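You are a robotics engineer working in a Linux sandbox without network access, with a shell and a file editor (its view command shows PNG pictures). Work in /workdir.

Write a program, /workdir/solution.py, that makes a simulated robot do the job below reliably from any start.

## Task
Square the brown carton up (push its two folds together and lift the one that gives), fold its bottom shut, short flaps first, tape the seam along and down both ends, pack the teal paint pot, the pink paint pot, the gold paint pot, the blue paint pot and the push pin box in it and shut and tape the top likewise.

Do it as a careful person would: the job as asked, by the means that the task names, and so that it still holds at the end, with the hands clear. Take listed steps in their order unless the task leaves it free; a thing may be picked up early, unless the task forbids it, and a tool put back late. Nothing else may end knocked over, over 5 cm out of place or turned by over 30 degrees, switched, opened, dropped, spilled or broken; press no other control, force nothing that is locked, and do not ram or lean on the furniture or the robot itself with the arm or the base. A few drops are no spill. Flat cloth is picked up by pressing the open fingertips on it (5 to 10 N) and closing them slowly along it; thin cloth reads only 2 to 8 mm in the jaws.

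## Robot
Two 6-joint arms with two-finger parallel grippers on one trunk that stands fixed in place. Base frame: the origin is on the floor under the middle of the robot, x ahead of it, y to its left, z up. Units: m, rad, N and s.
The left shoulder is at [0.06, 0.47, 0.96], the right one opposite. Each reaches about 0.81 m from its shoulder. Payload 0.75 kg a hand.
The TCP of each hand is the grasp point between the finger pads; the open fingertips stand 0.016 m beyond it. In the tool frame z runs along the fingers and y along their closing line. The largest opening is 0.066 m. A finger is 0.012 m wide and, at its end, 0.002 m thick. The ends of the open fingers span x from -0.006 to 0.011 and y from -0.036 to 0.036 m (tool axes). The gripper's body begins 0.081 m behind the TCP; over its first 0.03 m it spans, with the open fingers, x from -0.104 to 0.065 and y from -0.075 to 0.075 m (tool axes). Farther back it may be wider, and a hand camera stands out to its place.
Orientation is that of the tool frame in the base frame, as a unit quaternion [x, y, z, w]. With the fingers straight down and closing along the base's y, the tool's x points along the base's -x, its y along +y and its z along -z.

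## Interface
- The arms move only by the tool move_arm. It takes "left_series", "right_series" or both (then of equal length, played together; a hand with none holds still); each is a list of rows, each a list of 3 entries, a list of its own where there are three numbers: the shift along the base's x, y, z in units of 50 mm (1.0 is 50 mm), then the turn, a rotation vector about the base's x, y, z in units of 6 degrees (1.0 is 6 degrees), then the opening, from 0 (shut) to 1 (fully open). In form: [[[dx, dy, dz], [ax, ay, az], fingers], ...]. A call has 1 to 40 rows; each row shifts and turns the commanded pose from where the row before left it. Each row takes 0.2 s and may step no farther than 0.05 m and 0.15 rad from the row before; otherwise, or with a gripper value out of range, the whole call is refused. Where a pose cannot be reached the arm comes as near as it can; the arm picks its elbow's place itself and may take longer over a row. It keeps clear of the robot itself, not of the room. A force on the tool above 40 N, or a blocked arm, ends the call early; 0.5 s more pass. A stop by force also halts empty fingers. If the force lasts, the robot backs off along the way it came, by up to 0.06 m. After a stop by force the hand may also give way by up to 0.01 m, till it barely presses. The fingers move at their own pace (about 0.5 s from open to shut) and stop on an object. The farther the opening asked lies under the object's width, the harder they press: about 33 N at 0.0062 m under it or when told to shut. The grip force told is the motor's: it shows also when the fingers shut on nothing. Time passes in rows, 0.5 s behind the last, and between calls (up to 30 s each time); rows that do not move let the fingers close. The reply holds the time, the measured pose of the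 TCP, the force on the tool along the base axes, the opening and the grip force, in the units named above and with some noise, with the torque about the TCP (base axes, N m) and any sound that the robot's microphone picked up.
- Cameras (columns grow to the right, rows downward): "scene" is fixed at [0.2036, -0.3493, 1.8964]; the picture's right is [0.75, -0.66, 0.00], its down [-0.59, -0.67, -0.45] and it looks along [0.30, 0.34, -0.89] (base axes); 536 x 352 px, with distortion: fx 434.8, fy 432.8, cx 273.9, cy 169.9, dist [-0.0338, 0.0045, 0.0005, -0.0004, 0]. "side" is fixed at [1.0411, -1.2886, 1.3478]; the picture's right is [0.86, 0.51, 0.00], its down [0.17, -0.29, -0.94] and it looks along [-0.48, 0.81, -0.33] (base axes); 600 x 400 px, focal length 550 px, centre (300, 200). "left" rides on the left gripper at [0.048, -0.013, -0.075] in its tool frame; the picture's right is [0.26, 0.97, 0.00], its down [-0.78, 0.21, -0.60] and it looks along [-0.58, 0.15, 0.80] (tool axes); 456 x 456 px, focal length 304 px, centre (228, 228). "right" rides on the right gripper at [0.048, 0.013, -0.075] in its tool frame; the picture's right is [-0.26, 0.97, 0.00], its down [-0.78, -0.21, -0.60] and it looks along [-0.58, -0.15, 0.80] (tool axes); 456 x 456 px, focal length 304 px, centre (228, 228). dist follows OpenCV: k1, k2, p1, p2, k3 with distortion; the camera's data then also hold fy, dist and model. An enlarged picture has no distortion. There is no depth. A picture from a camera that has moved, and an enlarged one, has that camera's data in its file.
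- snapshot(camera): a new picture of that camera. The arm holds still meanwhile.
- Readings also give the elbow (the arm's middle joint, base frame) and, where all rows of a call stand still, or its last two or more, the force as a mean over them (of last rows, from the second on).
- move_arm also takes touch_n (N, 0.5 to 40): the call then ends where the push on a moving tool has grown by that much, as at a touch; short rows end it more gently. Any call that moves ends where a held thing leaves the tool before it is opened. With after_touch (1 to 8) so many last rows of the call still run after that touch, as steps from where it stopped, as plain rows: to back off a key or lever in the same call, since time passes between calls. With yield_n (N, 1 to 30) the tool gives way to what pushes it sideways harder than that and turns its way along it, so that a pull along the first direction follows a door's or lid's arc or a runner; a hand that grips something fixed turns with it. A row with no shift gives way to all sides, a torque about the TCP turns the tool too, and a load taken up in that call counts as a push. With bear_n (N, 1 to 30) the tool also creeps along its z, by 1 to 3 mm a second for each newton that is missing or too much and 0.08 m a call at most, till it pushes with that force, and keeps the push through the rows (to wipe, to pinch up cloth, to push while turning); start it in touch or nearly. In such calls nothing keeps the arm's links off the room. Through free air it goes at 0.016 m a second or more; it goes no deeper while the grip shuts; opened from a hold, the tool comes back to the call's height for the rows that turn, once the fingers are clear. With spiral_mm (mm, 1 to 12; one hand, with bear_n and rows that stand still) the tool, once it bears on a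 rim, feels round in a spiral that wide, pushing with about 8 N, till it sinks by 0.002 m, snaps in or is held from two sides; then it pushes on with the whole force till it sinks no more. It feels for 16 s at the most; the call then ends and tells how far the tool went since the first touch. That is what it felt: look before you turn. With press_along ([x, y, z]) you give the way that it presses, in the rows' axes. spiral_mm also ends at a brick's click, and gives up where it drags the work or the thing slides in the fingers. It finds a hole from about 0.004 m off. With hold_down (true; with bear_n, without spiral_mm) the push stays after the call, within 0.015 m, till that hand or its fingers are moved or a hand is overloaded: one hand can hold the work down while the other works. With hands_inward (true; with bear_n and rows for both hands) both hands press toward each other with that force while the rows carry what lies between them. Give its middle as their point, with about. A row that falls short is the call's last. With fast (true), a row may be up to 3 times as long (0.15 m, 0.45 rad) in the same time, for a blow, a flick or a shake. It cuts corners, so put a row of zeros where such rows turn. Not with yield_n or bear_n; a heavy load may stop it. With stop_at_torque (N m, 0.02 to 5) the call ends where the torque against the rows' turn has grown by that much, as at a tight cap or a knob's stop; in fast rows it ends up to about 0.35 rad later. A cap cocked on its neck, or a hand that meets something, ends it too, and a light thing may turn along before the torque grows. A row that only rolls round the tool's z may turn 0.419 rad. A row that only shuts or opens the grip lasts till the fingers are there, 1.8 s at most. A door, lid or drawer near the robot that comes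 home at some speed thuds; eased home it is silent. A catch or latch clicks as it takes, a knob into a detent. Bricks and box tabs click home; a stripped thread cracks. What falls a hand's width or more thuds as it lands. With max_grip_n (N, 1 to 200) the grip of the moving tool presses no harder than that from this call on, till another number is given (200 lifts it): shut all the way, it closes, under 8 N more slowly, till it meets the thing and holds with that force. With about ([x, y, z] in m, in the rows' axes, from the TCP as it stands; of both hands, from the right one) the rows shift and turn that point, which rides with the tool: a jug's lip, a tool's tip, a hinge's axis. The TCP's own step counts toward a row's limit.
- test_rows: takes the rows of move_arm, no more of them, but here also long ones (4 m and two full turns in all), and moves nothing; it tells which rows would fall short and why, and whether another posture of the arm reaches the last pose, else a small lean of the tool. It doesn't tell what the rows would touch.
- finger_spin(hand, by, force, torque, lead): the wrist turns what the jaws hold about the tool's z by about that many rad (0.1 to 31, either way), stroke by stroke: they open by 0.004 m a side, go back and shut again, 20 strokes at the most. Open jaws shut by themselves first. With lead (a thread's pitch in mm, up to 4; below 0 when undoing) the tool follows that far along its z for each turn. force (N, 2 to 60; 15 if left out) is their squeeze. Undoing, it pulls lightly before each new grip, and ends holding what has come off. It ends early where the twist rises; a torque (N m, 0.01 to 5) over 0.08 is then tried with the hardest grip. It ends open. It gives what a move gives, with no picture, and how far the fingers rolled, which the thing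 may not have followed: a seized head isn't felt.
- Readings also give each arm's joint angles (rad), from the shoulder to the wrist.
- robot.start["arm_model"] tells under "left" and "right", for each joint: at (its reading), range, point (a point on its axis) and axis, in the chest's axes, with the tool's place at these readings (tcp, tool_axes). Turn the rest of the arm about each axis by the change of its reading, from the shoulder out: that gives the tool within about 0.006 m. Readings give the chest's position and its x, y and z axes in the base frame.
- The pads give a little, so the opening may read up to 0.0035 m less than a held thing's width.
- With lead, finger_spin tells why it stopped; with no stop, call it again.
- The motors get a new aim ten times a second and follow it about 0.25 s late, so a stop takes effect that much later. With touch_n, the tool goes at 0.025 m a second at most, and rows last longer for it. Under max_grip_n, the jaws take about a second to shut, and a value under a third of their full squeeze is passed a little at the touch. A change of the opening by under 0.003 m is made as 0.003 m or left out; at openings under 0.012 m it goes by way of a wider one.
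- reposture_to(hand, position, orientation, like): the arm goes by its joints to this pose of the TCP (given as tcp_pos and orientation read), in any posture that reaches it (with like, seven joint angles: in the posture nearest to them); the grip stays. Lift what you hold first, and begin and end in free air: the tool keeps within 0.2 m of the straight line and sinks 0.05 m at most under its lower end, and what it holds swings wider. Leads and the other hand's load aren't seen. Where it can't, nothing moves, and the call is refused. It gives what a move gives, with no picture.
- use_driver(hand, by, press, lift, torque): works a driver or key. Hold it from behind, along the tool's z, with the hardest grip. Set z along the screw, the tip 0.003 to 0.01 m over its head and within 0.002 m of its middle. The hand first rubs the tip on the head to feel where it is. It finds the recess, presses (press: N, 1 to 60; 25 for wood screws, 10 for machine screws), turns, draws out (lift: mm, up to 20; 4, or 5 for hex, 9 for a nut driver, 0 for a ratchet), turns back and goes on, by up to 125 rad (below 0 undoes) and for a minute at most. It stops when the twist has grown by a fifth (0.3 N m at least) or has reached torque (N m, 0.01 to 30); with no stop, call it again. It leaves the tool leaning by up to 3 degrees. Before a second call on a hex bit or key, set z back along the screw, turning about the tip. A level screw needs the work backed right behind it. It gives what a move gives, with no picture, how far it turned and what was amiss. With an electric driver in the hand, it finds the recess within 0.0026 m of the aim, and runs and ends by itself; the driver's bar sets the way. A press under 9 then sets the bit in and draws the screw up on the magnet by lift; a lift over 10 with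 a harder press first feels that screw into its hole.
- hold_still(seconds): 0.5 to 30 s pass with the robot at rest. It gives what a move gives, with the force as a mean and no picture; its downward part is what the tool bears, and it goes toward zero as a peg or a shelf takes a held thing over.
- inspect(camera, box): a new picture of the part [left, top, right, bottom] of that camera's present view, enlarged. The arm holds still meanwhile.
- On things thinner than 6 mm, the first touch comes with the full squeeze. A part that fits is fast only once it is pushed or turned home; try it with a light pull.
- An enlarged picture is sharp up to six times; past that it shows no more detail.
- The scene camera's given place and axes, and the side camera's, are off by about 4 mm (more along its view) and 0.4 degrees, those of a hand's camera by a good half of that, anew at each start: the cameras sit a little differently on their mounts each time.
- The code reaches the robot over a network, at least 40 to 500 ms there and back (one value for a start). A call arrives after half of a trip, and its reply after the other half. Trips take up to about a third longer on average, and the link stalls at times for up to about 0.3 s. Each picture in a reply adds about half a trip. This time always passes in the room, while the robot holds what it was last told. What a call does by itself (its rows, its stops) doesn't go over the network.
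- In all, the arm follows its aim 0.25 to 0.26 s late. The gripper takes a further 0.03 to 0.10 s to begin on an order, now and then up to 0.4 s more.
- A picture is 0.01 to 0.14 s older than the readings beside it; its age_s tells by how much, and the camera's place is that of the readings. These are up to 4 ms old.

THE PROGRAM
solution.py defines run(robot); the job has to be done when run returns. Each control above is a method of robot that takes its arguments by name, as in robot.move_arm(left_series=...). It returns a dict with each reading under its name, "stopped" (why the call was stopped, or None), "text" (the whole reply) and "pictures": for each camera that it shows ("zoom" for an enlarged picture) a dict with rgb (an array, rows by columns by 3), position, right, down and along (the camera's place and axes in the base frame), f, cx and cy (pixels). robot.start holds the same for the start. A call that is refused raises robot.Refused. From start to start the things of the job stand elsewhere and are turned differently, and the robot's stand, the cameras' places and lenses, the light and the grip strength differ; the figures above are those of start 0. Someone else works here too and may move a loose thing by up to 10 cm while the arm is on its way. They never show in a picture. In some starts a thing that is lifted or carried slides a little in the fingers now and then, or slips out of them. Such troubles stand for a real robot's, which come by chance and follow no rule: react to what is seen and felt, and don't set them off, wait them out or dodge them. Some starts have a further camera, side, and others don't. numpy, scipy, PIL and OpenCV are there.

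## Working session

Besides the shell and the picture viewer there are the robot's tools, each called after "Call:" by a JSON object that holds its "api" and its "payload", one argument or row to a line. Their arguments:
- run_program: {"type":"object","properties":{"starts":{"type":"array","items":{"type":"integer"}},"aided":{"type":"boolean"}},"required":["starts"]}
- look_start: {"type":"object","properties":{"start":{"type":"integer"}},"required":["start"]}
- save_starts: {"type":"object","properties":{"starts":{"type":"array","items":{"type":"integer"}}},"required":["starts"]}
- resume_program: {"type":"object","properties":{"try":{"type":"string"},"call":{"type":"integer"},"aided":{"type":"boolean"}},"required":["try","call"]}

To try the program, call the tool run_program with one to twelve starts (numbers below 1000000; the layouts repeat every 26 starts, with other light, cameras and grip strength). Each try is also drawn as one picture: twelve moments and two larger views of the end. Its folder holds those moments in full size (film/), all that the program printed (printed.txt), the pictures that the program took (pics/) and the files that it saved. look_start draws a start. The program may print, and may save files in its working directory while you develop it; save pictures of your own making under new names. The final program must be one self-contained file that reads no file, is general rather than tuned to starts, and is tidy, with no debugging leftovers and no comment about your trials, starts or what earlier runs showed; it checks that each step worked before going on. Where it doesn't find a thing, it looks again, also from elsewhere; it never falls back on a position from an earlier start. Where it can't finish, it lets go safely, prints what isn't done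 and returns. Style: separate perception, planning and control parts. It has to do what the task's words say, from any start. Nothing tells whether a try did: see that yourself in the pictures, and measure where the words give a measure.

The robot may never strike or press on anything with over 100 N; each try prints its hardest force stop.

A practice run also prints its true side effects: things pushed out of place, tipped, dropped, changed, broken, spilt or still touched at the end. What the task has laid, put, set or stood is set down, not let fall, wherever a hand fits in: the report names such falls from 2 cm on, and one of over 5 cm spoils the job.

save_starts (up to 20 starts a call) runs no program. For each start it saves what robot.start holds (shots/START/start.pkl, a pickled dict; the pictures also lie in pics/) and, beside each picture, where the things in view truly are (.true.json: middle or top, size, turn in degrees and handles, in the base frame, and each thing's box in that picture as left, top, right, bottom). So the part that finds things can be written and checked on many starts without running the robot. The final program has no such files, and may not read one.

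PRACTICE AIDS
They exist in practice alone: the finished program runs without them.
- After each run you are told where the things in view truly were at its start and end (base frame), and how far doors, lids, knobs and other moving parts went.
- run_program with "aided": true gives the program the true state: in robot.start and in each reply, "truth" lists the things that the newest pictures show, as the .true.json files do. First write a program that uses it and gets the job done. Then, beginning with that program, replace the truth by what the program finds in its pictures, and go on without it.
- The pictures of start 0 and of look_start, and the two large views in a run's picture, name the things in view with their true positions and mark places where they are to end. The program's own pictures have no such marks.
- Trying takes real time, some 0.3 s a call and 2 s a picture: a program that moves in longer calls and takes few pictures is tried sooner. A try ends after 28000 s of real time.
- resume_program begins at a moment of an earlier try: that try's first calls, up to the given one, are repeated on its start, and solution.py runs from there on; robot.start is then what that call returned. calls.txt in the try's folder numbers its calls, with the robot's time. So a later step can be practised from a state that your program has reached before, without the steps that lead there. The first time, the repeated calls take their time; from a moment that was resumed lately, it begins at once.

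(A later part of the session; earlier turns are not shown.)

```bash
cd /workdir && cat src/f_steps.py
```

```text
# ======================================================================================
# Planning: the hands' ways for each step
# ======================================================================================

FLAT_PLACE = (0.445, 0.10, rad(-96))        # x, y and yaw of the carton while it is squared,
STAND_PLACE = (0.42, -0.02, rad(-90))       # while it is stood up,
FOLD_PLACE = (0.405, -0.02, rad(-58))       # while its short flaps are folded,
WORK_PLACE = (0.422, -0.052, rad(-32))      # while it is shut and taped,
PACK_PLACE = (0.39, 0.0, 0.0)               # and while it is packed
WORK_SPACE = [cuboid((0.2, -0.21, 0), (0.62, 0.27, 1)), cuboid((0.38, -0.275, 0), (0.52, 0.34, 1)),
              cuboid((0.2, -0.31, 0), (0.39, 0, 1)), drum(*WORK_PLACE[:2], 0.2, 0, 1)]
SQUARING = np.radians([2, 8, 16, 28, 42, 56, 70, 86])
HUNG_CORNER = rad(35)
ROLLED = rad(58)
COVERING = rad(25)                  # a long flap at this angle keeps the short ones down
FOLDED = rad(41)                    # and at this one it lies under a finger that comes down beside the seam
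FOLD_OPENING, RAISE_OPENING, PINCH_OPENING, ROLL_OPENING = 0.046, 0.056, 0.04, 0.03


def leaning(toward, angle):
    """The way down, leant toward a level direction."""
    return -UP * math.cos(angle) + toward * math.sin(angle)


def fingertips(point, axes):
    """The tool's pose with the middle of its fingertips at a point."""
    return Pose(point - axes[:, 2] * FINGERTIP, axes)


def backed(pose, by):
    return pose.shifted(-pose.R[:, 2] * by)


def pokes(leans=(0, 15, 30)):
    """Orientations of the tool for pressing down with shut fingers, each with its cost."""
    for lean in leans:
        for azimuth, roll in itertools.product(degrees(0, 360, 45) if lean else (0,), degrees(0, 180, 45)):
            yield lean / 60, tool_axes(leaning(heading(azimuth), rad(lean)), heading(roll))


def grasp(thing, lean, azimuth):
    """The tool's pose at the sides of a pot or the pin box, with the fingers leant toward an azimuth."""
    height = 0.029 if thing.name == PINS else 0.034
    return Pose(thing.pose.p + UP * height, tool_axes(leaning(heading(azimuth), lean), heading(azimuth + np.pi / 2)))


def grasp_ways(thing, lean):
    for azimuth in thing.pose.yaw + (np.radians((-90, 90)) if thing.name == PINS else degrees(0, 360, 15)):
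        grip = grasp(thing, lean, azimuth)
        yield 0, [backed(grip, 0.075), grip]


def free_spots(thing, hand, obstacles, keep_clear):
    """Places on the table, nearest first, where a thing is out of the way and can be taken from straight above."""
    spots = level_grid((0.33, -0.62), (0.62, 0.62), thing.pose.p[2], 0.025).reshape(-1, 3)
    middles = spots + UP * 0.02
    reach = np.linalg.norm((spots - SHOULDER[hand])[:, :2], axis=1)
    spots = spots[(reach < 0.56) & (Boxes(obstacles).distance(middles).min(1) > 0.075)
                  & (Boxes(keep_clear).distance(middles).min(1) > 0.05)]
    return spots[np.linalg.norm(spots - thing.pose.p, axis=1).argsort()]


def shifting_ways(thing, grip, spots, obstacles):
    """Ways to carry a thing from where it is gripped to one of some spots: just clear of the table where they are free."""
    lines = thing.pose.p + UP * 0.02 + (spots - thing.pose.p) * np.linspace(0.2, 1, 12)[:, None, None]
    free = Boxes(obstacles).distance(lines).min((0, 2)) > 0.04
    for lift, chosen in ((0.009, spots[free][:25]), (0.048, spots[:10])):
        for spot, angle in itertools.product(chosen, np.radians((0, -35, 35, -70, 70))):
            end = grip.turned(UP * angle, thing.pose.p).shifted(spot - thing.pose.p)
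            cost = np.linalg.norm(spot - thing.pose.p) * 4 + abs(angle) / 4 + lift * 30
            yield cost, [grip.shifted(UP * lift), end.shifted(UP * lift), end, backed(end, 0.06)]


def setting_ways(spots, hold):
    """Ways to set a held thing down on one of some spots."""
    for (rank, spot), yaw in itertools.product(enumerate(spots), degrees(0, 360, 30)):
        down = Pose.on_level(*spot, yaw) @ hold.inverse()
        yield rank / 12, [down.shifted(UP * 0.06), down, backed(down, 0.06)]


def sliding_ways(carton, goal, hand):
    """Ways to press on the flat carton and to take it along to its goal."""
    start = carton.wall_frame("front")
    spot = vec(-0.055 if hand == "left" else 0.2, BOARD, 0)
    gap = start.gap_to(goal.wall_frame("front"))
    for cost, axes in pokes():
        poses = [fingertips(start.moved(gap * share)(spot), axes) for share in np.linspace(0, 1, 5)]
        yield cost, [poses[0].shifted(UP * 0.1)] + poses + [poses[-1].shifted(UP * 0.05)]


def fold_way(carton, hand, slant):
    """A hand's way at its fold of the flat carton: above it, beside it, then against it at each angle of SQUARING."""
    front = carton.wall_frame("front")
    across, foot = front.R[:, 0], front.p - UP * BOARD
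    inward, poses = across if hand == "left" else -across, []
    for corner in SQUARING:
        if hand == "left":
            tilt, fold = max(rad(11), corner - rad(38)), foot - across * (HALF_LENGTH + BOARD * math.sin(corner))
        else:
            tilt, fold = slant, foot + across * (HALF_LENGTH + 0.151 * math.cos(corner) + BOARD * math.sin(corner))
            fold = fold + UP * max(0.151 * math.sin(corner) - 0.008, 0)
        tip = fold - inward * 0.006 * math.cos(tilt) + UP * 0.006 * math.sin(tilt)
        poses.append(fingertips(tip, tool_axes(leaning(inward, tilt), np.cross(UP, inward))))
    beside = poses[0].shifted(-inward * 0.008)
    return [beside.shifted(UP * 0.09), beside] + poses


def raising_ways(carton):
    """Ways to pinch the lying carton's upper bottom flap, to let the carton hang level and to stand it up."""
    flap = carton.flap_frame("back", BOTTOM, 0)
    hung = standing_carton(*STAND_PLACE, carton.wall_frame("front").p[2] - BOARD, HUNG_CORNER).flap_frame("back", BOTTOM, 0)
    for pitch, yaw in itertools.product((38, 42, 46, 50), (20, 28, 36)):
        grip = Pose((0.03, 0, 0.054), turn_about(1, -rad(yaw)) @ tool_axes(-UP, EY))
        pinch = (flap @ grip).turned(flap.R[:, 0] * rad(pitch))
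        end, inward = hung @ grip, hung.R[:, 1]
        lift = UP * 0.17 + level(end.p - pinch.p) * 0.4
        yield pitch / 30 + yaw / 150, [backed(pinch, 0.05), pinch, (flap @ grip).shifted(lift),
                                       end.shifted(UP * 0.05 + inward * 0.035), end.shifted(UP * 0.016 + inward * 0.035), end, backed(end, 0.07)]


def slid_to(carton, place):
    """The carton's states as it is slid to a place (x, y, yaw)."""
    shift, angle = level(vec(*place) - carton.pose.p), wrap(2 * (place[2] - carton.pose.yaw)) / 2
    return [carton.slid(*(shift * share)[:2], angle * share) for share in np.linspace(0, 1, int(abs(angle) / 0.2) + 2)]


def carried(carton, place, bends):
    """The carton's states as it is lifted, bent to some corner angles, carried to a place (x, y, yaw) and set down."""
    states = [carton] + [carton.changed(corner=corner) for corner in bends]
    states += slid_to(states[-1], place)[1:]
    return [carton] + [state.changed(state.pose.shifted(UP * 0.012)) for state in states] + states[-1:]


def wall_for(carton, walls, hand):
    """Of two opposite walls, the one on a hand's side."""
    return max(walls, key=lambda wall: carton.wall_frame(wall).p[1] * SHOULDER[hand][1])


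def steering_ways(cartons, wall):
    """Ways to pinch a wall's upper flap, to hold it upright and to lead the carton through a row of states."""
    end = cartons[0].upper_end
    for lean, aside in itertools.product((0, 12, -12, 24, -24), (0, -0.04, 0.04) if wall in LONG_WALLS else (0,)):
        grip = Pose((aside, 0, end * 0.057), turn_about(1, rad(lean)) @ tool_axes(-UP * end, EY))
        poses = [carton.flap_frame(wall, end, 0) @ grip for carton in cartons]
        pinch = Pose(cartons[0].flap_frame(wall, end)((aside, 0, end * 0.063)) - UP * 0.006, poses[0].R)
        yield abs(lean) / 50 + abs(aside) * 5, [pinch.shifted(UP * 0.07), pinch] + poses + [poses[-1].shifted(UP * 0.055)]


def folding_angles(carton, walls, farthest):
    """The angles through which some upper flaps are pushed, from well before they are met."""
    side = np.sign(farthest)
    first = side * (min(side * carton.flaps[wall, carton.upper_end] for wall in walls) - rad(22))
    return np.linspace(first, farthest, int(abs(farthest - first) / 0.21) + 2)


def folding_ways(carton, wall, angles):
    """Ways for shut fingertips to push an upper flap through some angles, inward or outward; they begin above it."""
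    end, side = carton.upper_end, np.sign(angles[-1] - angles[0])
    leans = (26, 12, 40) if side > 0 else (12, 0)
    levers = np.interp(angles, np.radians((0, 45, 90, 140)), (0.063, 0.06, 0.052, 0.042))
    along, inward = carton.flap_frame(wall, end, 0).R.T[:2]
    flaps = [carton.flap_frame(wall, end, angle) for angle in angles]
    for lean, skew, roll in itertools.product(leans, (0, -8, 8, -16, 16, -28, 28), degrees(0, 180, 22.5)):
        poses = []
        for angle, flap, lever in zip(angles, flaps, levers):
            fingers = unit(leaning(inward, min(rad(lean), rad(156) - angle)) + along * math.tan(rad(skew)))
            axes = tool_axes(fingers, along) @ turn_about(2, roll)
            stand_off = BOARD / 2 + np.abs(flap.R[:, 1] @ axes) @ (0.006, 0.002, 0)
            poses.append(fingertips(flap((0, -side * stand_off, end * lever)), axes))
        yield abs(lean - leans[0]) / 60 + abs(skew) / 70, [poses[0].shifted(UP * 0.06)] + poses


def folding_pushes(carton, wall, angles):
    """The ways to push on a flap at each angle: across it, and toward its hinge too, which keeps the carton down."""
    end, side = carton.upper_end, np.sign(angles[-1] - angles[0])
    return [carton.flap_frame(wall, end, angle).R @ (0, side, -0.6 * end * max(math.cos(angle), 0)) for angle in angles]


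def rolling_ways(carton, wall, angles):
    """Ways for the left hand to pinch an upper long flap by its near end, to roll it through some angles and to leave it."""
    end, upright = carton.upper_end, carton.wall_frame(wall)
    near = np.sign(upright.R[:, 0] @ (SHOULDER["left"] - upright.p))
    for lean in (70, 65, 75, 60):
        fingers = -vec(near * math.sin(rad(lean)), 0, end * math.cos(rad(lean)))
        poses = [carton.flap_frame(wall, end, angle) @ Pose((near * 0.086, 0, end * 0.052), tool_axes(fingers, EY)) for angle in angles]
        yield abs(lean - 70) / 40, [backed(poses[0], 0.055)] + poses + [backed(poses[-1], 0.05)]


def holding_ways(carton, wall, steps):
    """Ways for open fingers to hold both short flaps down near a long wall for so many steps, and to leave them."""
    along, inward = carton.wall_frame(wall).R.T[:2]
    point = carton.pose.p - inward * 0.027 + UP * (SHORT_HINGE - 0.010)
    for lean, roll in itertools.product((0, -5, 5, -10), (0, -7, 7, -14, 14)):
        down = fingertips(point, tool_axes(leaning(inward, rad(lean)), along) @ turn_about(2, rad(roll)))
        yield abs(lean) / 40 + abs(roll) / 25, [backed(down, 0.075)] + [down] * steps + [backed(down, 0.075)]


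def overturned(carton, table, sense):
    """The carton's states as it is slid straight, lifted, rolled over about the line through its long walls and set down."""
    straight = carton.slid(*(STAND_PLACE[:2] - carton.pose.p[:2]), wrap(2 * (PACK_PLACE[2] - carton.pose.yaw)) / 2).pose
    raised = Pose((*STAND_PLACE[:2], table + 0.185), straight.R)
    rolling = [raised.turned(raised.R[:, 1] * sense * angle) for angle in degrees(0, 181, 20)]
    down = Pose(upright_carton(*PACK_PLACE, table).pose.p, rolling[-1].R)
    return [carton.changed(pose) for pose in [carton.pose, straight] + rolling + [down.shifted(UP * 0.025), down]]


def clamping_ways(cartons, wall):
    """Ways for the open fingertips to bear on a long wall through a row of states. Leant much, they would not lift it."""
    lifted = cartons[0].upper_end != cartons[-1].upper_end
    for sliding, landing, aside in itertools.product(np.radians((12, 24, 36)), np.radians((12, 16)[:1 + lifted]), (0, 0.012, -0.012, 0.024, -0.024)):
        poses = []
        for carton in cartons:
            frame = carton.wall_frame(wall)
            lean = frame.R[2, 2] * (sliding if not (lifted and poses) else landing if frame.R[2, 2] < 0 else rad(8))
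            tip = frame((aside, -BOARD - 0.006 * abs(math.sin(lean)), -0.01))
            poses.append(fingertips(tip, frame.R @ turn_about(0, -lean) @ tool_axes(EY, EX)))
        yield (sliding + 2 * landing) / 3 + 12 * abs(aside), [backed(poses[0], 0.035), backed(poses[0], 0.008)] + poses + [backed(poses[-1], 0.035)]


POT_CORNER = 0.074                  # how far from the carton's middle the pots are to stand, along its length


def entries(pose):
    """Poses above the open carton from which the tool may go straight to a pose within."""
    for slant in (0, 0.5, 1):
        way = UP + level(pose.R[:, 2] / pose.R[2, 2]) * slant
        yield pose.shifted(way * 0.19)


def packing_ways(carton, name, hold):
    """Ways to lower a held thing into the carton: a pot toward a corner, the pin box into the middle."""
    if name == PINS:
        places = itertools.product((0,), (0, 0.012, -0.012, 0.024, -0.024), degrees(0, 360, 12))
    else:
        turns = np.radians((22, -22, 30, -30, 38, -38)) - math.atan2(hold.R[1, 1], hold.R[1, 0])
        places = itertools.product((0.036, -0.036, 0.041, -0.041), (0.033, -0.033), np.r_[turns, turns + np.pi])
    for (along, across, yaw), tilt in itertools.product(places, (0, 6, -6)):
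        foot = carton.floor @ Pose.on_level(along, across, 0.025 * math.sin(rad(abs(tilt))), yaw)
        down = foot @ hold.inverse()
        down = down.turned(down.R[:, 1] * rad(tilt), foot.p)
        for above in entries(down):
            yield abs(tilt) / 6, [above, down]


def nudging_ways(carton, pot):
    """Ways for the shut fingers to go down beside a packed pot and, opening there, to push it on into its corner."""
    floor = carton.floor
    along = floor.inverse()(pot.pose.p)[0]
    outward = floor.R[:, 0] * np.sign(along)
    for lean, side in itertools.product(degrees(12, 37, 4), (1, -1)):
        grip = grasp(pot, lean, floor.yaw + side * np.pi / 2).shifted(-outward * abs(along))
        start, end = grip.shifted(outward * min(abs(along) - 0.043, 0)), grip.shifted(outward * (POT_CORNER - 0.064))
        for above in entries(start):
            yield 0, [above, start, end, above]


GUN_GRIP, GUN_NOSE, GUN_CENTRE = vec(-0.052, -0.018, -0.014), vec(0.148, -0.018, -GUN_MIDDLE), vec(0.025, -0.01, 0)
GUN_TILT, GUN_OPENING, GUN_WEIGHT = rad(42), 0.054, 4.0
DEEP_GRIP = 0.021                   # a wider grip on the handle is a shallow one, in which the gun swivels
GUN_HOLD = Pose(GUN_GRIP - (0.003, 0, 0.005), turn_about(1, -GUN_TILT) @ np.diag([1, -1, -1])).inverse()
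GUN_PUSHED = Pose().turned(np.radians((0, -2, 3)), GUN_GRIP)     # how it stays turned in the fingers after pressing on a wall
GUN_DROOP = Pose().turned(np.radians((0, -2, -5)), GUN_GRIP)     # how it sinks in them when it is held nearly level
HOLD_DOWN = 17.0


def on_its_nose(pose, angle):
    """The pose of the lying gun with its handle raised."""
    return pose.turned(pose.R[:, 1] * angle, pose(GUN_NOSE))


def raising_gun_ways(gun):
    """Ways to take the gun's handle from above and to raise it in an arc, the hand keeping its orientation."""
    for lean, pitch, yaw in itertools.product((0, 2, -2, 4, -4), (0, 6), (0, 3, -3, 6, -6, 9, -9)):
        gripped = gun.pose.turned(UP * rad(yaw), gun.pose(GUN_GRIP))
        axes = gripped.R @ turn(np.radians((lean, pitch, 0))) @ np.diag([1, -1, -1])
        arc = [Pose(on_its_nose(gripped, angle)(GUN_GRIP), axes) for angle in np.linspace(0, GUN_TILT + rad(pitch), 8)]
        yield abs(lean) / 4 + pitch / 15 + abs(yaw) / 12, [arc[0].shifted(UP * 0.11)] + arc + [arc[-1].shifted(UP * 0.06)]


def lowering_gun_ways(place, hold):
    """The other way round, for the gun as it lies in the hand."""
    tool = hold.inverse()
    tilt, grip = math.asin(tool.R[0, 2]), vec(tool.p[0] - 0.004, tool.p[1], GUN_GRIP[2])
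    for yaw, pitch in itertools.product((0, 3, -3, 6, -6, 10, -10, 15, -15), (0, 6)):
        lying, angle = place.turned(UP * rad(yaw)), tilt + rad(pitch)
        landing = on_its_nose(lying, angle) @ tool
        arc = [Pose(on_its_nose(lying, part)(grip), landing.R) for part in np.linspace(angle, rad(2), 8)[1:]]
        yield abs(yaw) / 15 + pitch / 15, [landing.shifted(UP * 0.07), landing] + arc + [arc[-1].shifted(UP * 0.11)]


class Seam:
    """The roller's way over the shut carton. A place on it is the length rolled from the middle toward the near end."""

    FLAT = HALF_LENGTH + BOARD
    BEND = ROLLER_RADIUS * np.pi / 2
    WALL = FLAT + BEND
    START, LANDING, CAUGHT, TIP, END = -WALL - 0.055, 0.024 - FLAT, -0.05, FLAT - 0.015, WALL + 0.048

    def __init__(self, carton):
        yaw = WORK_PLACE[2] + wrap(2 * (carton.pose.yaw - WORK_PLACE[2])) / 2
        self.frame = Pose.on_level(*carton.pose.p + UP * (LONG_HINGE + BOARD / 2), yaw)

    def at(self, place):
        """The roller's middle, the way out of the carton and the way onward."""
        far, beyond = -np.sign(place), abs(place) - self.FLAT
        angle = far * np.clip(beyond / ROLLER_RADIUS, 0, np.pi / 2)
        outward, onward = vec(math.sin(angle), 0, math.cos(angle)), vec(-math.cos(angle), 0, math.sin(angle))
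        touch = vec(far * min(abs(place), self.FLAT), 0, -max(beyond - self.BEND, 0))
        return self.frame(touch + outward * ROLLER_RADIUS), self.frame.R @ outward, self.frame.R @ onward

    def push(self, place):
        """The roller's push on the carton. It is lighter on the near end, where it pries the gun in the fingers."""
        return self.at(place)[1] * (-7.5 if place < self.FLAT else -5.0)

    def gun_at(self, place, off=0.0, pitch=None):
        """The gun's pose, so far off the carton. It hangs nose down as far as the near edge, where it is tipped back."""
        if pitch is None:
            pitch = rad(np.interp(place, (-0.12, self.TIP, self.FLAT), (0, -8, -66)))
        middle, outward, _ = self.at(place)
        axes = self.frame.R @ turn_about(1, pitch) @ np.array([(0, 1, 0), (0, 0, -1), (-1, 0, 0)])
        return Pose(middle + outward * off - axes @ ROLLER, axes)

    def parting(self):
        """The gun's poses as it is tipped up and drawn away from the end of the tape, till that parts."""
        return [self.gun_at(self.END, 0.008 + 0.115 * share, rad(-66 + 45 * share)).shifted(UP * 0.05 * share)
                for share in np.linspace(0.125, 1, 8)]


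def astride_ways(seam):
    """Ways for the open fingers to press both long flaps shut near the near end."""
    along, across, _ = seam.frame.R.T
    for lean, spot in itertools.product((25, 32, 18), (0.055, 0.065, 0.075)):
        down = fingertips(seam.frame((-spot, 0, 0)), tool_axes(leaning(along, rad(lean)), across))
        yield abs(lean - 25) / 40 + spot * 15, [down.shifted(UP * 0.075), down]


def side_hold_ways(seam):
    """Ways for the shut fingers to hold the carton down beside the tape."""
    along, across, _ = seam.frame.R.T
    for lean, skew, roll in itertools.product((40, 48, 32), (25, 0, 45), degrees(0, 180, 30)):
        toward = along * math.sin(rad(skew)) - across * math.cos(rad(skew))
        down = fingertips(seam.frame((0, 0.06, 0.002)), tool_axes(leaning(toward, rad(lean)), along) @ turn_about(2, roll))
        yield abs(lean - 40) / 40 + abs(skew - 25) / 80, [down.shifted(UP * 0.05), down]
```

```bash
cd /workdir && cat src/g_control.py
```

```text
# ======================================================================================
# Control: moving the arms and taking pictures
# ======================================================================================

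FRICTION = vec(0.0052, 0.0108, 0.0075, 0.0022, 0.0017, 0.006)     # how far each joint trails its command
SOFTNESS = vec(0.010, 0.005, 0.005, 0.017, 0.012, 0.02)           # how far each joint gives, in rad per N m
ROW_SHIFT, ROW_TURN = 0.05, rad(6)
NO_PUSH = np.zeros(3)


class Blocked(Trouble):
    """A move ended early."""


def camera_pose(picture):
    return Pose(picture["position"], np.column_stack([picture["right"], picture["down"], picture["along"]]))


class Arm:
    """One arm: its readings, what it was last told, and how to tell it so that it gets where it should.

    `push` is the force that it is to exert at the point `contact` of the tool. `held` names what it holds and `hold`
    is that thing's pose in the tool frame; the balls `load` fill it, and its `weight` hangs at the point `centre`.
    """

    def __init__(self, hand, start):
        self.hand = hand
        self.nominal = self.linkage = Linkage(hand)
        self.read(start)
        self.mount = self.reading.inverse() @ camera_pose(start["pictures"][hand])
        self.opening = min(self.width, FULL_OPENING)
        self.unload()
        self.rest()

    def unload(self):
        self.held, self.hold, self.load = None, None, NO_LOAD
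        self.weight, self.centre, self.contact = 0.0, np.zeros(3), UP * FINGERTIP

    def take_up(self, name, hold):
        self.held, self.hold, self.load = name, hold, filling(Thing(name, hold).boxes())
        if name == GUN:
            self.weight, self.centre, self.contact = GUN_WEIGHT, hold(GUN_CENTRE), hold(ROLLER)

    def check_hold(self):
        if not fits_in(self.held, self.width):
            raise Trouble(f"the {self.held} is not in the {self.hand} hand")

    def read(self, reply):
        side, self.angles = -1 if self.hand == "left" else 1, list(reply[self.hand + "_joint angles"])
        self.q = np.delete(self.angles, 2) * (side, 1, 1, side, 1, side)
        self.reading = Pose(reply[self.hand + "_tcp_pos"], Rotation.from_quat(reply[self.hand + "_orientation"]).as_matrix())
        self.width, self.force = reply[self.hand + "_width"], vec(*reply[self.hand + "_wrist_force"])

    def rest(self):
        """Makes the arm's present place its goal."""
        self.goal, self.driven = self.q, self.q
        self.heading, self.bias, self.push = np.zeros(6), np.zeros(6), NO_PUSH
        self.aim = self.aims_for([self.q], NO_PUSH)[0]

    @property
    def pose(self):
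        return self.linkage.pose(self.q)

    @property
    def target(self):
        return self.linkage.pose(self.goal)

    @property
    def balls(self):
        return self.linkage.balls(self.q, self.width, self.load)

    def missing(self, way):
        """How far the point of contact trails its goal along a way, and the force that would make up for that."""
        lag = (self.target(self.contact) - self.pose(self.contact)) @ unit(way)
        return lag, lag / (SOFTNESS @ self.linkage.torques(self.goal, unit(way), self.target(self.contact)) ** 2)

    def aims_for(self, track, push):
        """The poses to command along a joint track while the push changes evenly, allowing for sag and friction."""
        aims = []
        for self.goal, self.push in zip(track, np.linspace(self.push, push, len(track) + 1)[1:]):
            tool = self.nominal.pose(self.goal)
            torques = (self.nominal.torques(self.goal, self.push, tool(self.contact))
                       + self.nominal.torques(self.goal, UP * self.weight, tool(self.centre)))
            driven = self.goal + SOFTNESS * torques
            self.heading, self.driven = np.clip(self.heading + (driven - self.driven) / 0.003, -1, 1), driven
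            aims.append(self.nominal.pose(driven - self.nominal.sag(self.goal) + FRICTION * self.heading + self.bias))
        return aims

    def rows_for(self, aims):
        rows = []
        for aim in aims:
            gap, self.aim = self.aim.gap_to(aim), aim
            rows.append([(gap[:3] / ROW_SHIFT).tolist(), (gap[3:] / ROW_TURN).tolist(), self.opening / FULL_OPENING])
        return rows


class Rig:
    """The robot's two arms and its cameras."""

    def __init__(self, robot):
        self.robot, self.sounds = robot, []
        self.arms = {hand: Arm(hand, robot.start) for hand in HANDS}
        self.left, self.right = (self.arms[hand] for hand in HANDS)
        self.scene, self.scene_error, self.gains = robot.start["pictures"]["scene"], np.zeros(6), {}

    def other(self, arm):
        return self.left if arm is self.right else self.right

    def spread(self):
        """How much farther apart the hands are than they were sent."""
        return np.linalg.norm(self.right.pose.p - self.left.pose.p) - np.linalg.norm(self.right.target.p - self.left.target.p)

    def call(self, name, **arguments):
        try:
            reply = getattr(self.robot, name)(**arguments)
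        except self.robot.Refused as refusal:
            raise Trouble(f"{name} was refused: {refusal}")
        for arm in self.arms.values():
            if arm.hand + "_tcp_pos" in reply:
                arm.read(reply)
        self.sounds += [line for line in reply["text"].splitlines() if line.startswith("heard")]
        return reply

    def anchor(self):
        """Makes the robot's aims known, at the start and after a stop, by sending the arms to where they are."""
        for arm in self.arms.values():
            arm.rest()
            self.call("reposture_to", hand=arm.hand, position=arm.aim.p.tolist(), like=arm.angles,
                      orientation=Rotation.from_matrix(arm.aim.R).as_quat().tolist())

    def play(self, tracks, pushes=None, **options):
        """Plays joint tracks of equal length, one for each arm that moves, ending with the given pushes."""
        aims = {arm: [arm.aim] + arm.aims_for(track, (pushes or {}).get(arm, arm.push)) for arm, track in tracks.items()}
        rows = {arm: [] for arm in aims}
        for i in range(1, len(next(iter(aims.values())))):
            gaps = {arm: poses[i - 1].gap_to(poses[i]) for arm, poses in aims.items()}
            parts = max(len(between(poses[i - 1], poses[i], 0.048, 0.145)) for poses in aims.values())
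            for arm, poses in aims.items():
                rows[arm] += arm.rows_for([poses[i - 1].moved(gaps[arm] * (k + 1) / parts) for k in range(parts)])
        for first in range(0, len(next(iter(rows.values()))), 40):
            reply = self.call("move_arm", **{arm.hand + "_series": r[first:first + 40] for arm, r in rows.items()}, **options)
            short = [f"{key}: {value}" for key, value in reply.items() if "out of reach" in key]
            if reply["stopped"] or short:
                self.anchor()
                raise Blocked(reply["stopped"] or short[0])

    def follow(self, ways, step=0.015, step_angle=0.08, pushes=None):
        """Moves arms together on straight ways through their poses, of which each has equally many."""
        ways = {arm: [arm.target] + list(poses) for arm, poses in ways.items()}
        fine = {arm: [] for arm in ways}
        for i in range(1, len(next(iter(ways.values())))):
            parts = max(len(between(poses[i - 1], poses[i], step, step_angle)) for poses in ways.values())
            for arm, poses in ways.items():
                gap = poses[i - 1].gap_to(poses[i])
                fine[arm] += [poses[i - 1].moved(gap * (k + 1) / parts) for k in range(parts)]
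        tracks = {arm: arm.linkage.joints(poses) for arm, poses in fine.items()}
        for arm, track in tracks.items():
            if not (joint_margin(track).min() > -0.035 and np.abs(np.diff([arm.goal, *track], axis=0)).max() < 2.5):
                raise Trouble(f"the {arm.hand} arm cannot follow that way")
        self.play(tracks, pushes)

    def shift(self, arm, by, step=0.015):
        self.follow({arm: [arm.target.shifted(by)]}, step)

    def press(self, pushes, rows=4):
        """Changes the arms' pushes where they stand."""
        self.play({arm: [arm.goal] * rows for arm in pushes}, pushes)

    def bear(self, pushes, farthest=0.03):
        """Lets arms go on along their pushes until they truly exert them. Gives how far each went."""
        starts = {arm: arm.target.p for arm in pushes}
        self.press(pushes)
        for _ in range(8):
            ahead = {arm: max((arm.pose.p - arm.target.p) @ unit(push), 0) for arm, push in pushes.items()}
            if max(ahead.values()) < 0.0015:
                break
            if any(np.linalg.norm(arm.target.p - start) > farthest for arm, start in starts.items()):
                raise Trouble("a hand met nothing to press on")
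            self.follow({arm: [arm.target.shifted(unit(push) * ahead[arm])] for arm, push in pushes.items()}, 0.005)
        return {arm: arm.target.p - start for arm, start in starts.items()}

    def touch_down(self, arm):
        """Lowers a hand by small steps until it trails them, as it has met something, and rests it there."""
        free, force = arm.missing(-UP)[0], arm.force[2]
        for _ in range(14):
            self.shift(arm, -UP * 0.002)
            lag = arm.missing(-UP)[0]
            if lag > max(free, 0) + 0.003 or lag > free + 0.001 and arm.force[2] > force + 18:
                return self.follow({arm: [arm.target.shifted(UP * lag)]}, pushes={arm: -UP})
        raise Trouble("a hand met nothing to rest on")

    def drive(self, poses, ways, most):
        """Moves arms to poses against a resistance, pushing along some ways as hard as it takes. Gives the worst lag."""
        forces = {arm: np.linalg.norm(arm.push) for arm in poses}
        self.follow({arm: [pose] for arm, pose in poses.items()}, 0.006, pushes={arm: unit(ways[arm]) * forces[arm] for arm in poses})
        for _ in range(4):
            lacks = {arm: arm.missing(ways[arm]) for arm in poses}
            worst = max(abs(lag) for lag, _ in lacks.values())
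            changed = {arm: np.clip(forces[arm] + 0.8 * lack, 0, most) for arm, (_, lack) in lacks.items()}
            if worst < 0.0035 or all(abs(changed[arm] - forces[arm]) < 0.5 for arm in poses):
                break
            forces = changed
            self.press({arm: unit(ways[arm]) * forces[arm] for arm in poses}, 3)
        return worst

    def settle(self, *arms, within=0.0015):
        """Corrects arms in free air until they are where they were sent."""
        for _ in range(3):
            gaps = {arm: arm.pose.gap_to(arm.target) * (1, 1, 1, 0.1, 0.1, 0.1) for arm in arms}
            off = [arm for arm in arms if np.abs(gaps[arm]).max() > within]
            if not off:
                return
            for arm in off:
                error = arm.goal - arm.q
                arm.bias = np.clip(arm.bias + error * (error * arm.heading > 0), -0.03, 0.03)
                arm.heading = np.where(np.abs(error) > 0.002, np.sign(error), arm.heading)
            self.play({arm: [arm.goal] for arm in off})

    def grip(self, openings, force=200):
        """Opens or shuts grippers where they stand."""
        for arm, opening in openings.items():
            arm.opening = opening
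        self.play({arm: [arm.goal] * 2 for arm in openings}, max_grip_n=force)

    def wait(self, seconds):
        self.call("hold_still", seconds=seconds)

    def view(self, camera, picture, pose):
        """A view in true colours, with the parts of the robot that may hide things in it."""
        middles, radii = (np.concatenate(part) for part in zip(*(arm.linkage.balls(arm.q, arm.width) for arm in self.arms.values())))
        apart = np.linalg.norm(middles - pose.p, axis=1) > radii + 0.012
        hiding = middles[apart], radii[apart]
        if self.gains.get(camera) is None:
            self.gains[camera] = white_balance(View(picture, pose, hiding))
        return View(picture, pose, hiding, 1.0 if self.gains[camera] is None else self.gains[camera], 0.004 * (camera in HANDS))

    def hand_view(self, arm):
        picture = self.call("snapshot", camera=arm.hand)["pictures"][arm.hand]
        return self.view(arm.hand, picture, arm.pose @ arm.mount.moved(arm.linkage.camera_error))

    def scene_view(self, middle=None, radius=0.0):
        """The scene camera's whole picture, or an enlarged part round a point."""
        whole = View(self.scene, camera_pose(self.scene).moved(self.scene_error))
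        low, high = np.zeros(2), whole.size
        if middle is not None:
            pixel, depth = whole.project(middle)
            reach = max(radius * whole.focal / depth, 30)
            low, high = np.clip(pixel - reach, 0, whole.size - 40), np.clip(pixel + reach, 40, whole.size)
        picture = self.call("inspect", camera="scene", box=[int(v) for v in (*low, *high)])["pictures"]["zoom"]
        return self.view("scene", picture, camera_pose(picture).moved(self.scene_error))
```

```bash
cd /workdir && cat src/h_worker.py src/i_items.py
```

```text
# ======================================================================================
# Control: getting about, and keeping track of things
# ======================================================================================

TURNS = {CARTON: degrees(-60, 61, 5), GUN: degrees(-180, 180, 10), LEAFLET: degrees(-12, 13, 3), PINS: degrees(-90, 90, 12)}
TABLE_MIDDLE, TABLE_REACH = (0.53, 0.0), (0.31, 0.68)


class Worker:
    """Moves the arms clear of what is known, and keeps that knowledge up to date."""

    def __init__(self, robot):
        self.rig, self.world = Rig(robot), World()
        self.left, self.right = self.arms = self.rig.left, self.rig.right

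    @property
    def carton(self):
        return self.world[CARTON]

    def around(self, *without):
        """The boxes of all that stands about, which leaves out what the hands hold."""
        return self.world.boxes(*without, *(arm.held for arm in self.arms))

    def hiding(self, name):
        """The boxes that may hide a thing in a view: those of all others, in the hands too."""
        held = [Thing(arm.held, arm.pose @ arm.hold) for arm in self.arms if arm.held not in (None, name)]
        return self.around(name) + [box for thing in held for box in thing.boxes()]

    def room(self, arm, opening=None, touching=(), without=(), beside=None):
        """What an arm has to keep clear of; `beside` are the balls of the other arm, unless that is to be left out."""
        return Room(arm.linkage, max(arm.opening, arm.width) if opening is None else opening,
                    self.around(*without), beside, arm.load, touching)

    def plan(self, arm, ways, opening=None, touching=(), without=(), beside=None, least=0.003, rolls=EITHER_ROLL):
        """The best of some ways for an arm."""
        way = best_way(self.room(arm, opening, touching, without, beside), ways, arm.goal, least, rolls)
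        if way is None:
            raise NoWay(f"the {arm.hand} hand has no way to go")
        return way

    def plan_both(self, ways, openings, touching=(), without=(), rolls=EITHER_ROLL):
        """The best ways for the two arms to follow together; `ways(hand)` gives those to choose from."""
        rooms = [self.room(arm, opening, touching, without) for arm, opening in zip(self.arms, np.broadcast_to(openings, 2))]
        pair = best_pair(rooms, [ways(hand) for hand in HANDS], [arm.goal for arm in self.arms], rolls=rolls)
        if pair is None:
            raise NoWay("the two hands have no ways to go together")
        return dict(zip(self.arms, pair))

    def travel(self, arm, goal, opening=None):
        """Takes an arm through free air to joint readings or to a pose."""
        goal = arm.linkage.joints([goal])[0] if isinstance(goal, Pose) else goal
        if not joint_margin(goal) > -0.035:
            raise NoWay(f"the {arm.hand} arm does not reach that far")
        if opening is not None:
            arm.opening = opening
        way = Route(self.room(arm, beside=self.rig.other(arm).balls), arm.goal, goal).find()
        track = [a + (b - a) * (1 - math.cos(t)) / 2 for a, b in zip(way, way[1:])
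                 for t in np.linspace(0, np.pi, int(np.abs((b - a) * (1.3, 1.3, 1.3, 1, 1, 0.8)).max() / 0.08) + 4)[1:]]
        arm.bias = np.zeros(6)
        self.rig.play({arm: track}, {arm: NO_PUSH})

    def reach(self, poses, openings):
        """Takes one or both arms to poses, in such an order that neither is in the other's way."""
        order = list(poses)
        if len(order) == 2:
            there = {arm: arm.linkage.balls(arm.linkage.joints([poses[arm]])[0], openings[arm]) for arm in order}
            gaps = {arm: ball_gap(there[arm], self.rig.other(arm).balls) for arm in order}
            order.sort(key=gaps.get, reverse=True)
            if gaps[order[0]] < min(0.025, ball_gap(*there.values()) - 0.008):
                self.park(order[1])
        for arm in order:
            self.travel(arm, poses[arm], openings[arm])

    def park(self, *arms):
        for arm in arms or self.arms:
            goal = arm.linkage.joints([Pose((0.3, math.copysign(0.62, SHOULDER[arm.hand][1]), 1.05), tool_axes(-UP, EY))])[0]
            if np.abs(goal - arm.goal).max() > 0.05:
                self.travel(arm, goal)

    def glance(self, arm, point, distance=0.3, lean=0.4, axis=-UP, seed=0):
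        """A view of a point from the nearest fit place of a hand's camera, or None."""
        q = viewpoints(self.room(arm, FULL_OPENING, beside=self.rig.other(arm).balls), arm.mount, point, distance, 300, lean, axis, seed)
        if not len(q):
            return None
        self.travel(arm, q[Route.span(q, arm.goal).argmin()], FULL_OPENING)
        return self.rig.hand_view(arm)

    def spot(self, view, name, middle=TABLE_MIDDLE, reach=TABLE_REACH):
        """Looks for a thing, lying as it was delivered, in a view. Gives whether it was found."""
        thing, match = locate(view, as_delivered(name, self.world.table), middle, reach, TURNS.get(name, (0,)))
        if match > (0.5 if name in (CARTON, LEAFLET) + POTS else 0.35):
            thing, fit = measure([view], thing, self.around(name), thing.slips(0.008, 0.08))
            if fit.share > 0.45 or name == LEAFLET:
                self.world.put(thing)
                return True
        return False

    def search(self, name):
        """Finds a thing with the scene camera, or else with the hands' cameras from above several parts of the table."""
        if self.spot(self.rig.scene_view(), name):
            return
        side = self.world[name].pose.p[1] if name in self.world.things else -1 if name in (GUN,) + POTS[2:] else 1
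        places = [vec(x, y, self.world.table) for x in (0.42, 0.62) for y in (-0.45, -0.18, 0.18, 0.45)]
        for place in sorted(places, key=lambda p: abs(p[1] - np.clip(side, -0.45, 0.45))):
            arm = self.left if place[1] > 0 else self.right
            view = self.glance(arm, place, 0.42, 0.25)
            if view is not None and self.spot(view, name, place[:2], (0.25, 0.25)):
                return
        raise Trouble(f"the {name} cannot be found")

    def survey(self):
        """Finds the carton, learns the arms' and cameras' errors on it, then finds everything else."""
        self.spot(self.rig.scene_view(), LEAFLET, (0.68, 0), (0.14, 0.3))
        self.rig.anchor()
        self.park()
        self.rig.gains.clear()
        for attempt in range(3):
            self.search(CARTON)
            if self.learn_errors(attempt):
                break
        else:
            raise Trouble("the cameras do not agree on the carton's place")
        view = self.rig.scene_view()
        self.spot(view, LEAFLET, (0.68, 0), (0.14, 0.3))
        for name in [name for name in ITEMS + (GUN,) if not self.spot(view, name)]:
            self.search(name)

    def learn_errors(self, seed):
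        carton, shots = self.world[CARTON], []
        for arm in self.arms:
            room = self.room(arm)
            places = viewpoints(room, arm.mount, carton.pose.p, 0.375, 600, seed=seed)
            places = places[room.balls(places)[0][..., 2].min(1) > self.world.table + 0.11]
            for q in spread_out(places, 5, arm.goal):
                self.travel(arm, q)
                shots.append((self.rig.hand_view(arm), arm.hand, arm.q, arm.mount))
            self.park(arm)
        (carton, table, scene_error, linkages), fit = calibrate(carton, self.world.table, self.rig.scene_view(carton.pose.p, 0.3), shots)
        print(f"calibrated: {fit.share:.0%} of {fit.seen} edge points agree")
        if fit.share < 0.75:
            return False
        self.world.table, self.rig.scene_error = table, scene_error
        self.world.put(carton)
        for arm in self.arms:
            arm.linkage = linkages[arm.hand]
        return True

    def recognise(self, views, guesses, reach, corner=0.0, flaps=None):
        """Fits a thing to views, as the best of some guesses, else sought within a reach of them. Gives whether it was found."""
        name, found = guesses[0].name, None
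        bar = 0.6 if name == CARTON else 0.5
        for seeking in (False, True):
            if seeking:
                turns = degrees(-40, 41, 10) if name not in POTS else (0,)
                guesses = [max((locate(view, guess, guess.pose.p[:2], (reach, reach), turns) for view in views), key=lambda match: match[1])[0]
                           for guess in guesses]
            fits = [measure(views, guess, self.hiding(name), guess.slips(0.008, 0.08), corner, flaps) for guess in guesses]
            thing, fit = max(fits, key=lambda fitted: fitted[1].share * (fitted[1].seen > 12))
            if fit.share > bar and fit.seen > 12:
                found, bar = self.world.put(thing), fit.share + 0.15
            if bar > 0.85:
                break
        return found is not None

    def glimpse(self, name, *arms, corner=0.0, flaps=None, or_else=()):
        """Measures a thing anew with some hands' cameras from where they are. Gives whether it was found.

        `corner` and `flaps` tell how far these may have changed on the carton; `or_else` are other states it may be in.
        """
        views = [self.rig.hand_view(arm) for arm in arms]
        if name == CARTON or not arms:
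            views.append(self.rig.scene_view(self.world[name].pose.p, 0.3 if arms else 0.4))
        return self.recognise(views, [self.world[name], *or_else], 0.14, corner, flaps)

    def look_again(self, name, *arms, **loose):
        """Like glimpse, but if the thing is not found so, those hands get out of the way and it is sought."""
        if not self.glimpse(name, *arms, **loose):
            self.park(*arms)
            if not self.glimpse(name, **loose):
                if name == CARTON:
                    raise Trouble("the carton is not as it should be")
                self.search(name)
        return self.world[name]

    def upper_flaps(self, walls):
        return [self.carton.flaps[wall, self.carton.upper_end] for wall in walls]

    def read_flaps(self, view, walls):
        """Finds the angles of some upper flaps, however they may stand."""
        for flap in ((wall, self.carton.upper_end) for wall in walls):
            guesses = [self.carton.changed(flaps={flap: angle}) for angle in (self.carton.flaps[flap], *np.radians((-20, 0, 25, 47, 68, 90)))]
            fits = [measure([view], guess, self.hiding(CARTON), guess.slips(0.002, 0.02), flaps={flap: 0.15}) for guess in guesses]
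            self.world.put(max(fits, key=lambda fitted: 3 * fitted[1].matched - fitted[1].seen)[0])

    def take_stock(self):
        """Finds out in which state a mishap has left the carton, and how its upper flaps stand."""
        carton, (x, y, _), table = self.carton, self.carton.pose.p, self.world.table
        if abs(carton.pose.R[2, 2]) < 0.5:
            states = [carton.changed(corner=corner) for corner in np.radians((2, 32))] + [standing_carton(*STAND_PLACE, table, HUNG_CORNER)]
        elif carton.flaps["front", BOTTOM] < rad(20):
            states = [carton.changed(corner=corner) for corner in np.radians((35, 60, 88))]
        else:
            states = [upright_carton(x, y, PACK_PLACE[2], table)] * (carton.upper_end == BOTTOM)
        self.park()
        self.recognise([self.rig.scene_view(carton.pose.p, 0.4)], [carton] + states, 0.14, 0.1)
        if abs(self.carton.pose.R[2, 2]) > 0.5:
            view = self.rig.scene_view(self.carton.pose.p, 0.22)
            self.read_flaps(view, LONG_WALLS * 2)
            if max(self.upper_flaps(LONG_WALLS)) > COVERING:
                self.world.put(self.carton.changed(flaps={(wall, self.carton.upper_end): rad(88) for wall in SHORT_WALLS}))
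            else:
                self.read_flaps(view, SHORT_WALLS)
        self.look_again(CARTON, corner=0.03)

    def look_round(self):
        """Notes which of the small things on the table have been moved."""
        view = self.rig.scene_view()
        for name in [name for name in ITEMS + (GUN,) if name not in self.world.packed]:
            if not self.recognise([view], [self.world[name]], 0.14) and bare_table(view, self.world[name].pose.p[None])[0]:
                self.search(name)

    def look_inside(self, arm, name):
        """Measures a thing in the carton from straight above."""
        for seed in range(3):
            view = self.glance(arm, self.carton.floor.p, 0.3 + 0.03 * seed, 0.08, seed=seed)
            if view is not None and self.recognise([view], [self.world[name]], 0.1):
                return
        raise Trouble(f"the {name} cannot be seen in the carton")

    def approach(self, name, plan, openings, **loose):
        """Brings hands to the beginnings of their ways to a thing, and gives the rest of these ways.

        `plan()` gives a way for each arm from what is known; it is asked again after a look from close by.
        """
        ways, steady = plan(), False
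        for _ in range(5):
            self.reach({arm: way[0] for arm, way in ways.items()}, dict(zip(ways, np.broadcast_to(openings, 2).tolist())))
            if not steady:
                before = self.world[name].pose
                steady = np.abs(before.gap_to(self.look_again(name, *ways, **loose).pose) * (1, 1, 1, 0, 0, 0.1)).max() < 0.004
                ways = plan()
            if all(Route.span(arm.goal, arm.linkage.joints(way[:1])[0]) < 0.12 for arm, way in ways.items()):
                self.rig.follow({arm: way[:1] for arm, way in ways.items()})
                self.rig.settle(*ways)
                return {arm: way[1:] for arm, way in ways.items()}
        raise Trouble(f"the {name} does not keep its place")


# ======================================================================================
# Control: handling the pots and the pin box
# ======================================================================================

ITEM_GRIP = 25


class Handler(Worker):
    """Takes, carries and sets down the things that are to be packed."""

    def persist(self, what, done, attempt, tries=3):
        """Makes attempts at a step until it is done."""
        for _ in range(tries):
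            if done():
                return
            try:
                attempt()
            except Trouble as trouble:
                print(f"trouble with {what}: {trouble}")
                self.recover()
        if not done():
            raise Trouble(f"{what} did not work")

    def recover(self):
        try:
            self.back_off()
        except Trouble:
            self.back_off()
        self.take_stock()

    def back_off(self):
        """Sets down what is held, lets go of all else and takes the hands away."""
        self.rig.press({arm: NO_PUSH for arm in self.arms})
        lost = [arm.held for arm in self.arms if arm.held and not fits_in(arm.held, arm.width)]
        for arm in self.arms:
            if arm.held in lost:
                arm.unload()
            if not arm.held:
                self.rig.grip({arm: min(arm.width + 0.012, FULL_OPENING)})
                with contextlib.suppress(Trouble):
                    self.rig.follow({arm: [backed(arm.target, 0.05)]})
        for arm in self.arms:
            if arm.held:
                with contextlib.suppress(Trouble):
                    self.rig.shift(arm, UP * 0.04)
                self.put_back(arm)
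        self.park()
        for name in lost:
            self.look_again(name)

    def arm_for(self, name):
        return self.left if self.world[name].pose.p[1] > -0.03 else self.right

    def take(self, arm, name, grip):
        """Goes from above a thing to the pose `grip` and shuts the fingers on it."""
        self.rig.follow({arm: [grip]}, 0.012)
        self.rig.settle(arm)
        self.rig.grip({arm: 0}, ITEM_GRIP)
        hold = arm.pose.inverse() @ self.world[name].pose
        arm.take_up(name, hold.shifted(-EY * hold.p[1]))
        arm.check_hold()

    def look_at_load(self, arm):
        """Measures how a thing lies in a hand."""
        arm.check_hold()
        thing = Thing(arm.held, arm.pose @ arm.hold)
        thing, fit = measure([self.rig.hand_view(arm)], thing, [], thing.slips_in(arm.pose, 0.005, 0.1))
        if fit.share > 0.5:
            arm.take_up(arm.held, arm.pose.inverse() @ thing.pose)

    def release(self, arm, opening, height):
        """Opens the fingers, and notes that what they held now stands at a height."""
        arm.check_hold()
        pose = arm.pose @ arm.hold
        self.world.put(Thing(arm.held, Pose.on_level(*pose.p[:2], height, pose.yaw)))
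        self.rig.grip({arm: opening})
        arm.unload()

    def spots_for(self, arm, name, view, keep_clear):
        """Free spots for a thing, nearest to its last place on the table first."""
        thing = self.world[name]
        spots = free_spots(thing, arm.hand, self.around(name)[2:], keep_clear)
        return spots[bare_table(view, spots) | (np.linalg.norm(spots - thing.pose.p, axis=1) < 0.06)]

    def put_back(self, arm):
        """Sets what a hand holds down on the table."""
        spots = self.spots_for(arm, arm.held, self.rig.scene_view(), WORK_SPACE)
        above, down, clear = self.plan(arm, setting_ways(spots[:12], arm.hold), FULL_OPENING, ["table"], rolls=AS_GIVEN)
        self.travel(arm, above)
        self.rig.follow({arm: [down]}, 0.008, pushes={arm: -UP * 1.5})
        self.release(arm, FULL_OPENING, self.world.table)
        self.rig.follow({arm: [clear]}, pushes={arm: NO_PUSH})

    def shift_item(self, name, keep_clear):
        """Carries a thing, just clear of the table, to the nearest free spot outside some boxes."""
        arm, view = self.arm_for(name), self.rig.scene_view()

        def plan():
            thing, others, spots = self.world[name], self.around(name)[2:], self.spots_for(arm, name, view, keep_clear)
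            room = self.room(arm, FULL_OPENING, ["table"], [name])
            for lean in degrees(0, 61, 12):
                down = best_way(room.carrying(NO_LOAD), grasp_ways(thing, lean), arm.goal)
                if down:
                    load = filling(thing.changed(down[-1].inverse() @ thing.pose).boxes())
                    away = best_way(room.carrying(load), shifting_ways(thing, down[-1], spots, others), arm.goal, rolls=AS_GIVEN)
                    if away:
                        return {arm: down + away}
            raise Trouble(f"the {name} cannot be moved")

        grip, lifted, over, end, clear = self.approach(name, plan, FULL_OPENING)[arm]
        self.take(arm, name, grip)
        self.rig.follow({arm: [lifted, over, end]})
        self.release(arm, FULL_OPENING, self.world.table)
        self.rig.follow({arm: [clear]})
        self.look_again(name, arm)

    def clear_space(self, keep_clear):
        """Sets aside all things that stand on the table within some boxes."""
        def outside(name):
            return name in self.world.packed or Boxes(keep_clear).distance(self.world[name].pose.p + UP * 0.02).min() > 0.03

        self.park()
        self.look_round()
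        for name in sorted(ITEMS, key=lambda name: -abs(self.world[name].pose.p[1])):
            self.persist(f"setting the {name} aside", lambda: outside(name), lambda: self.shift_item(name, keep_clear), 4)
```

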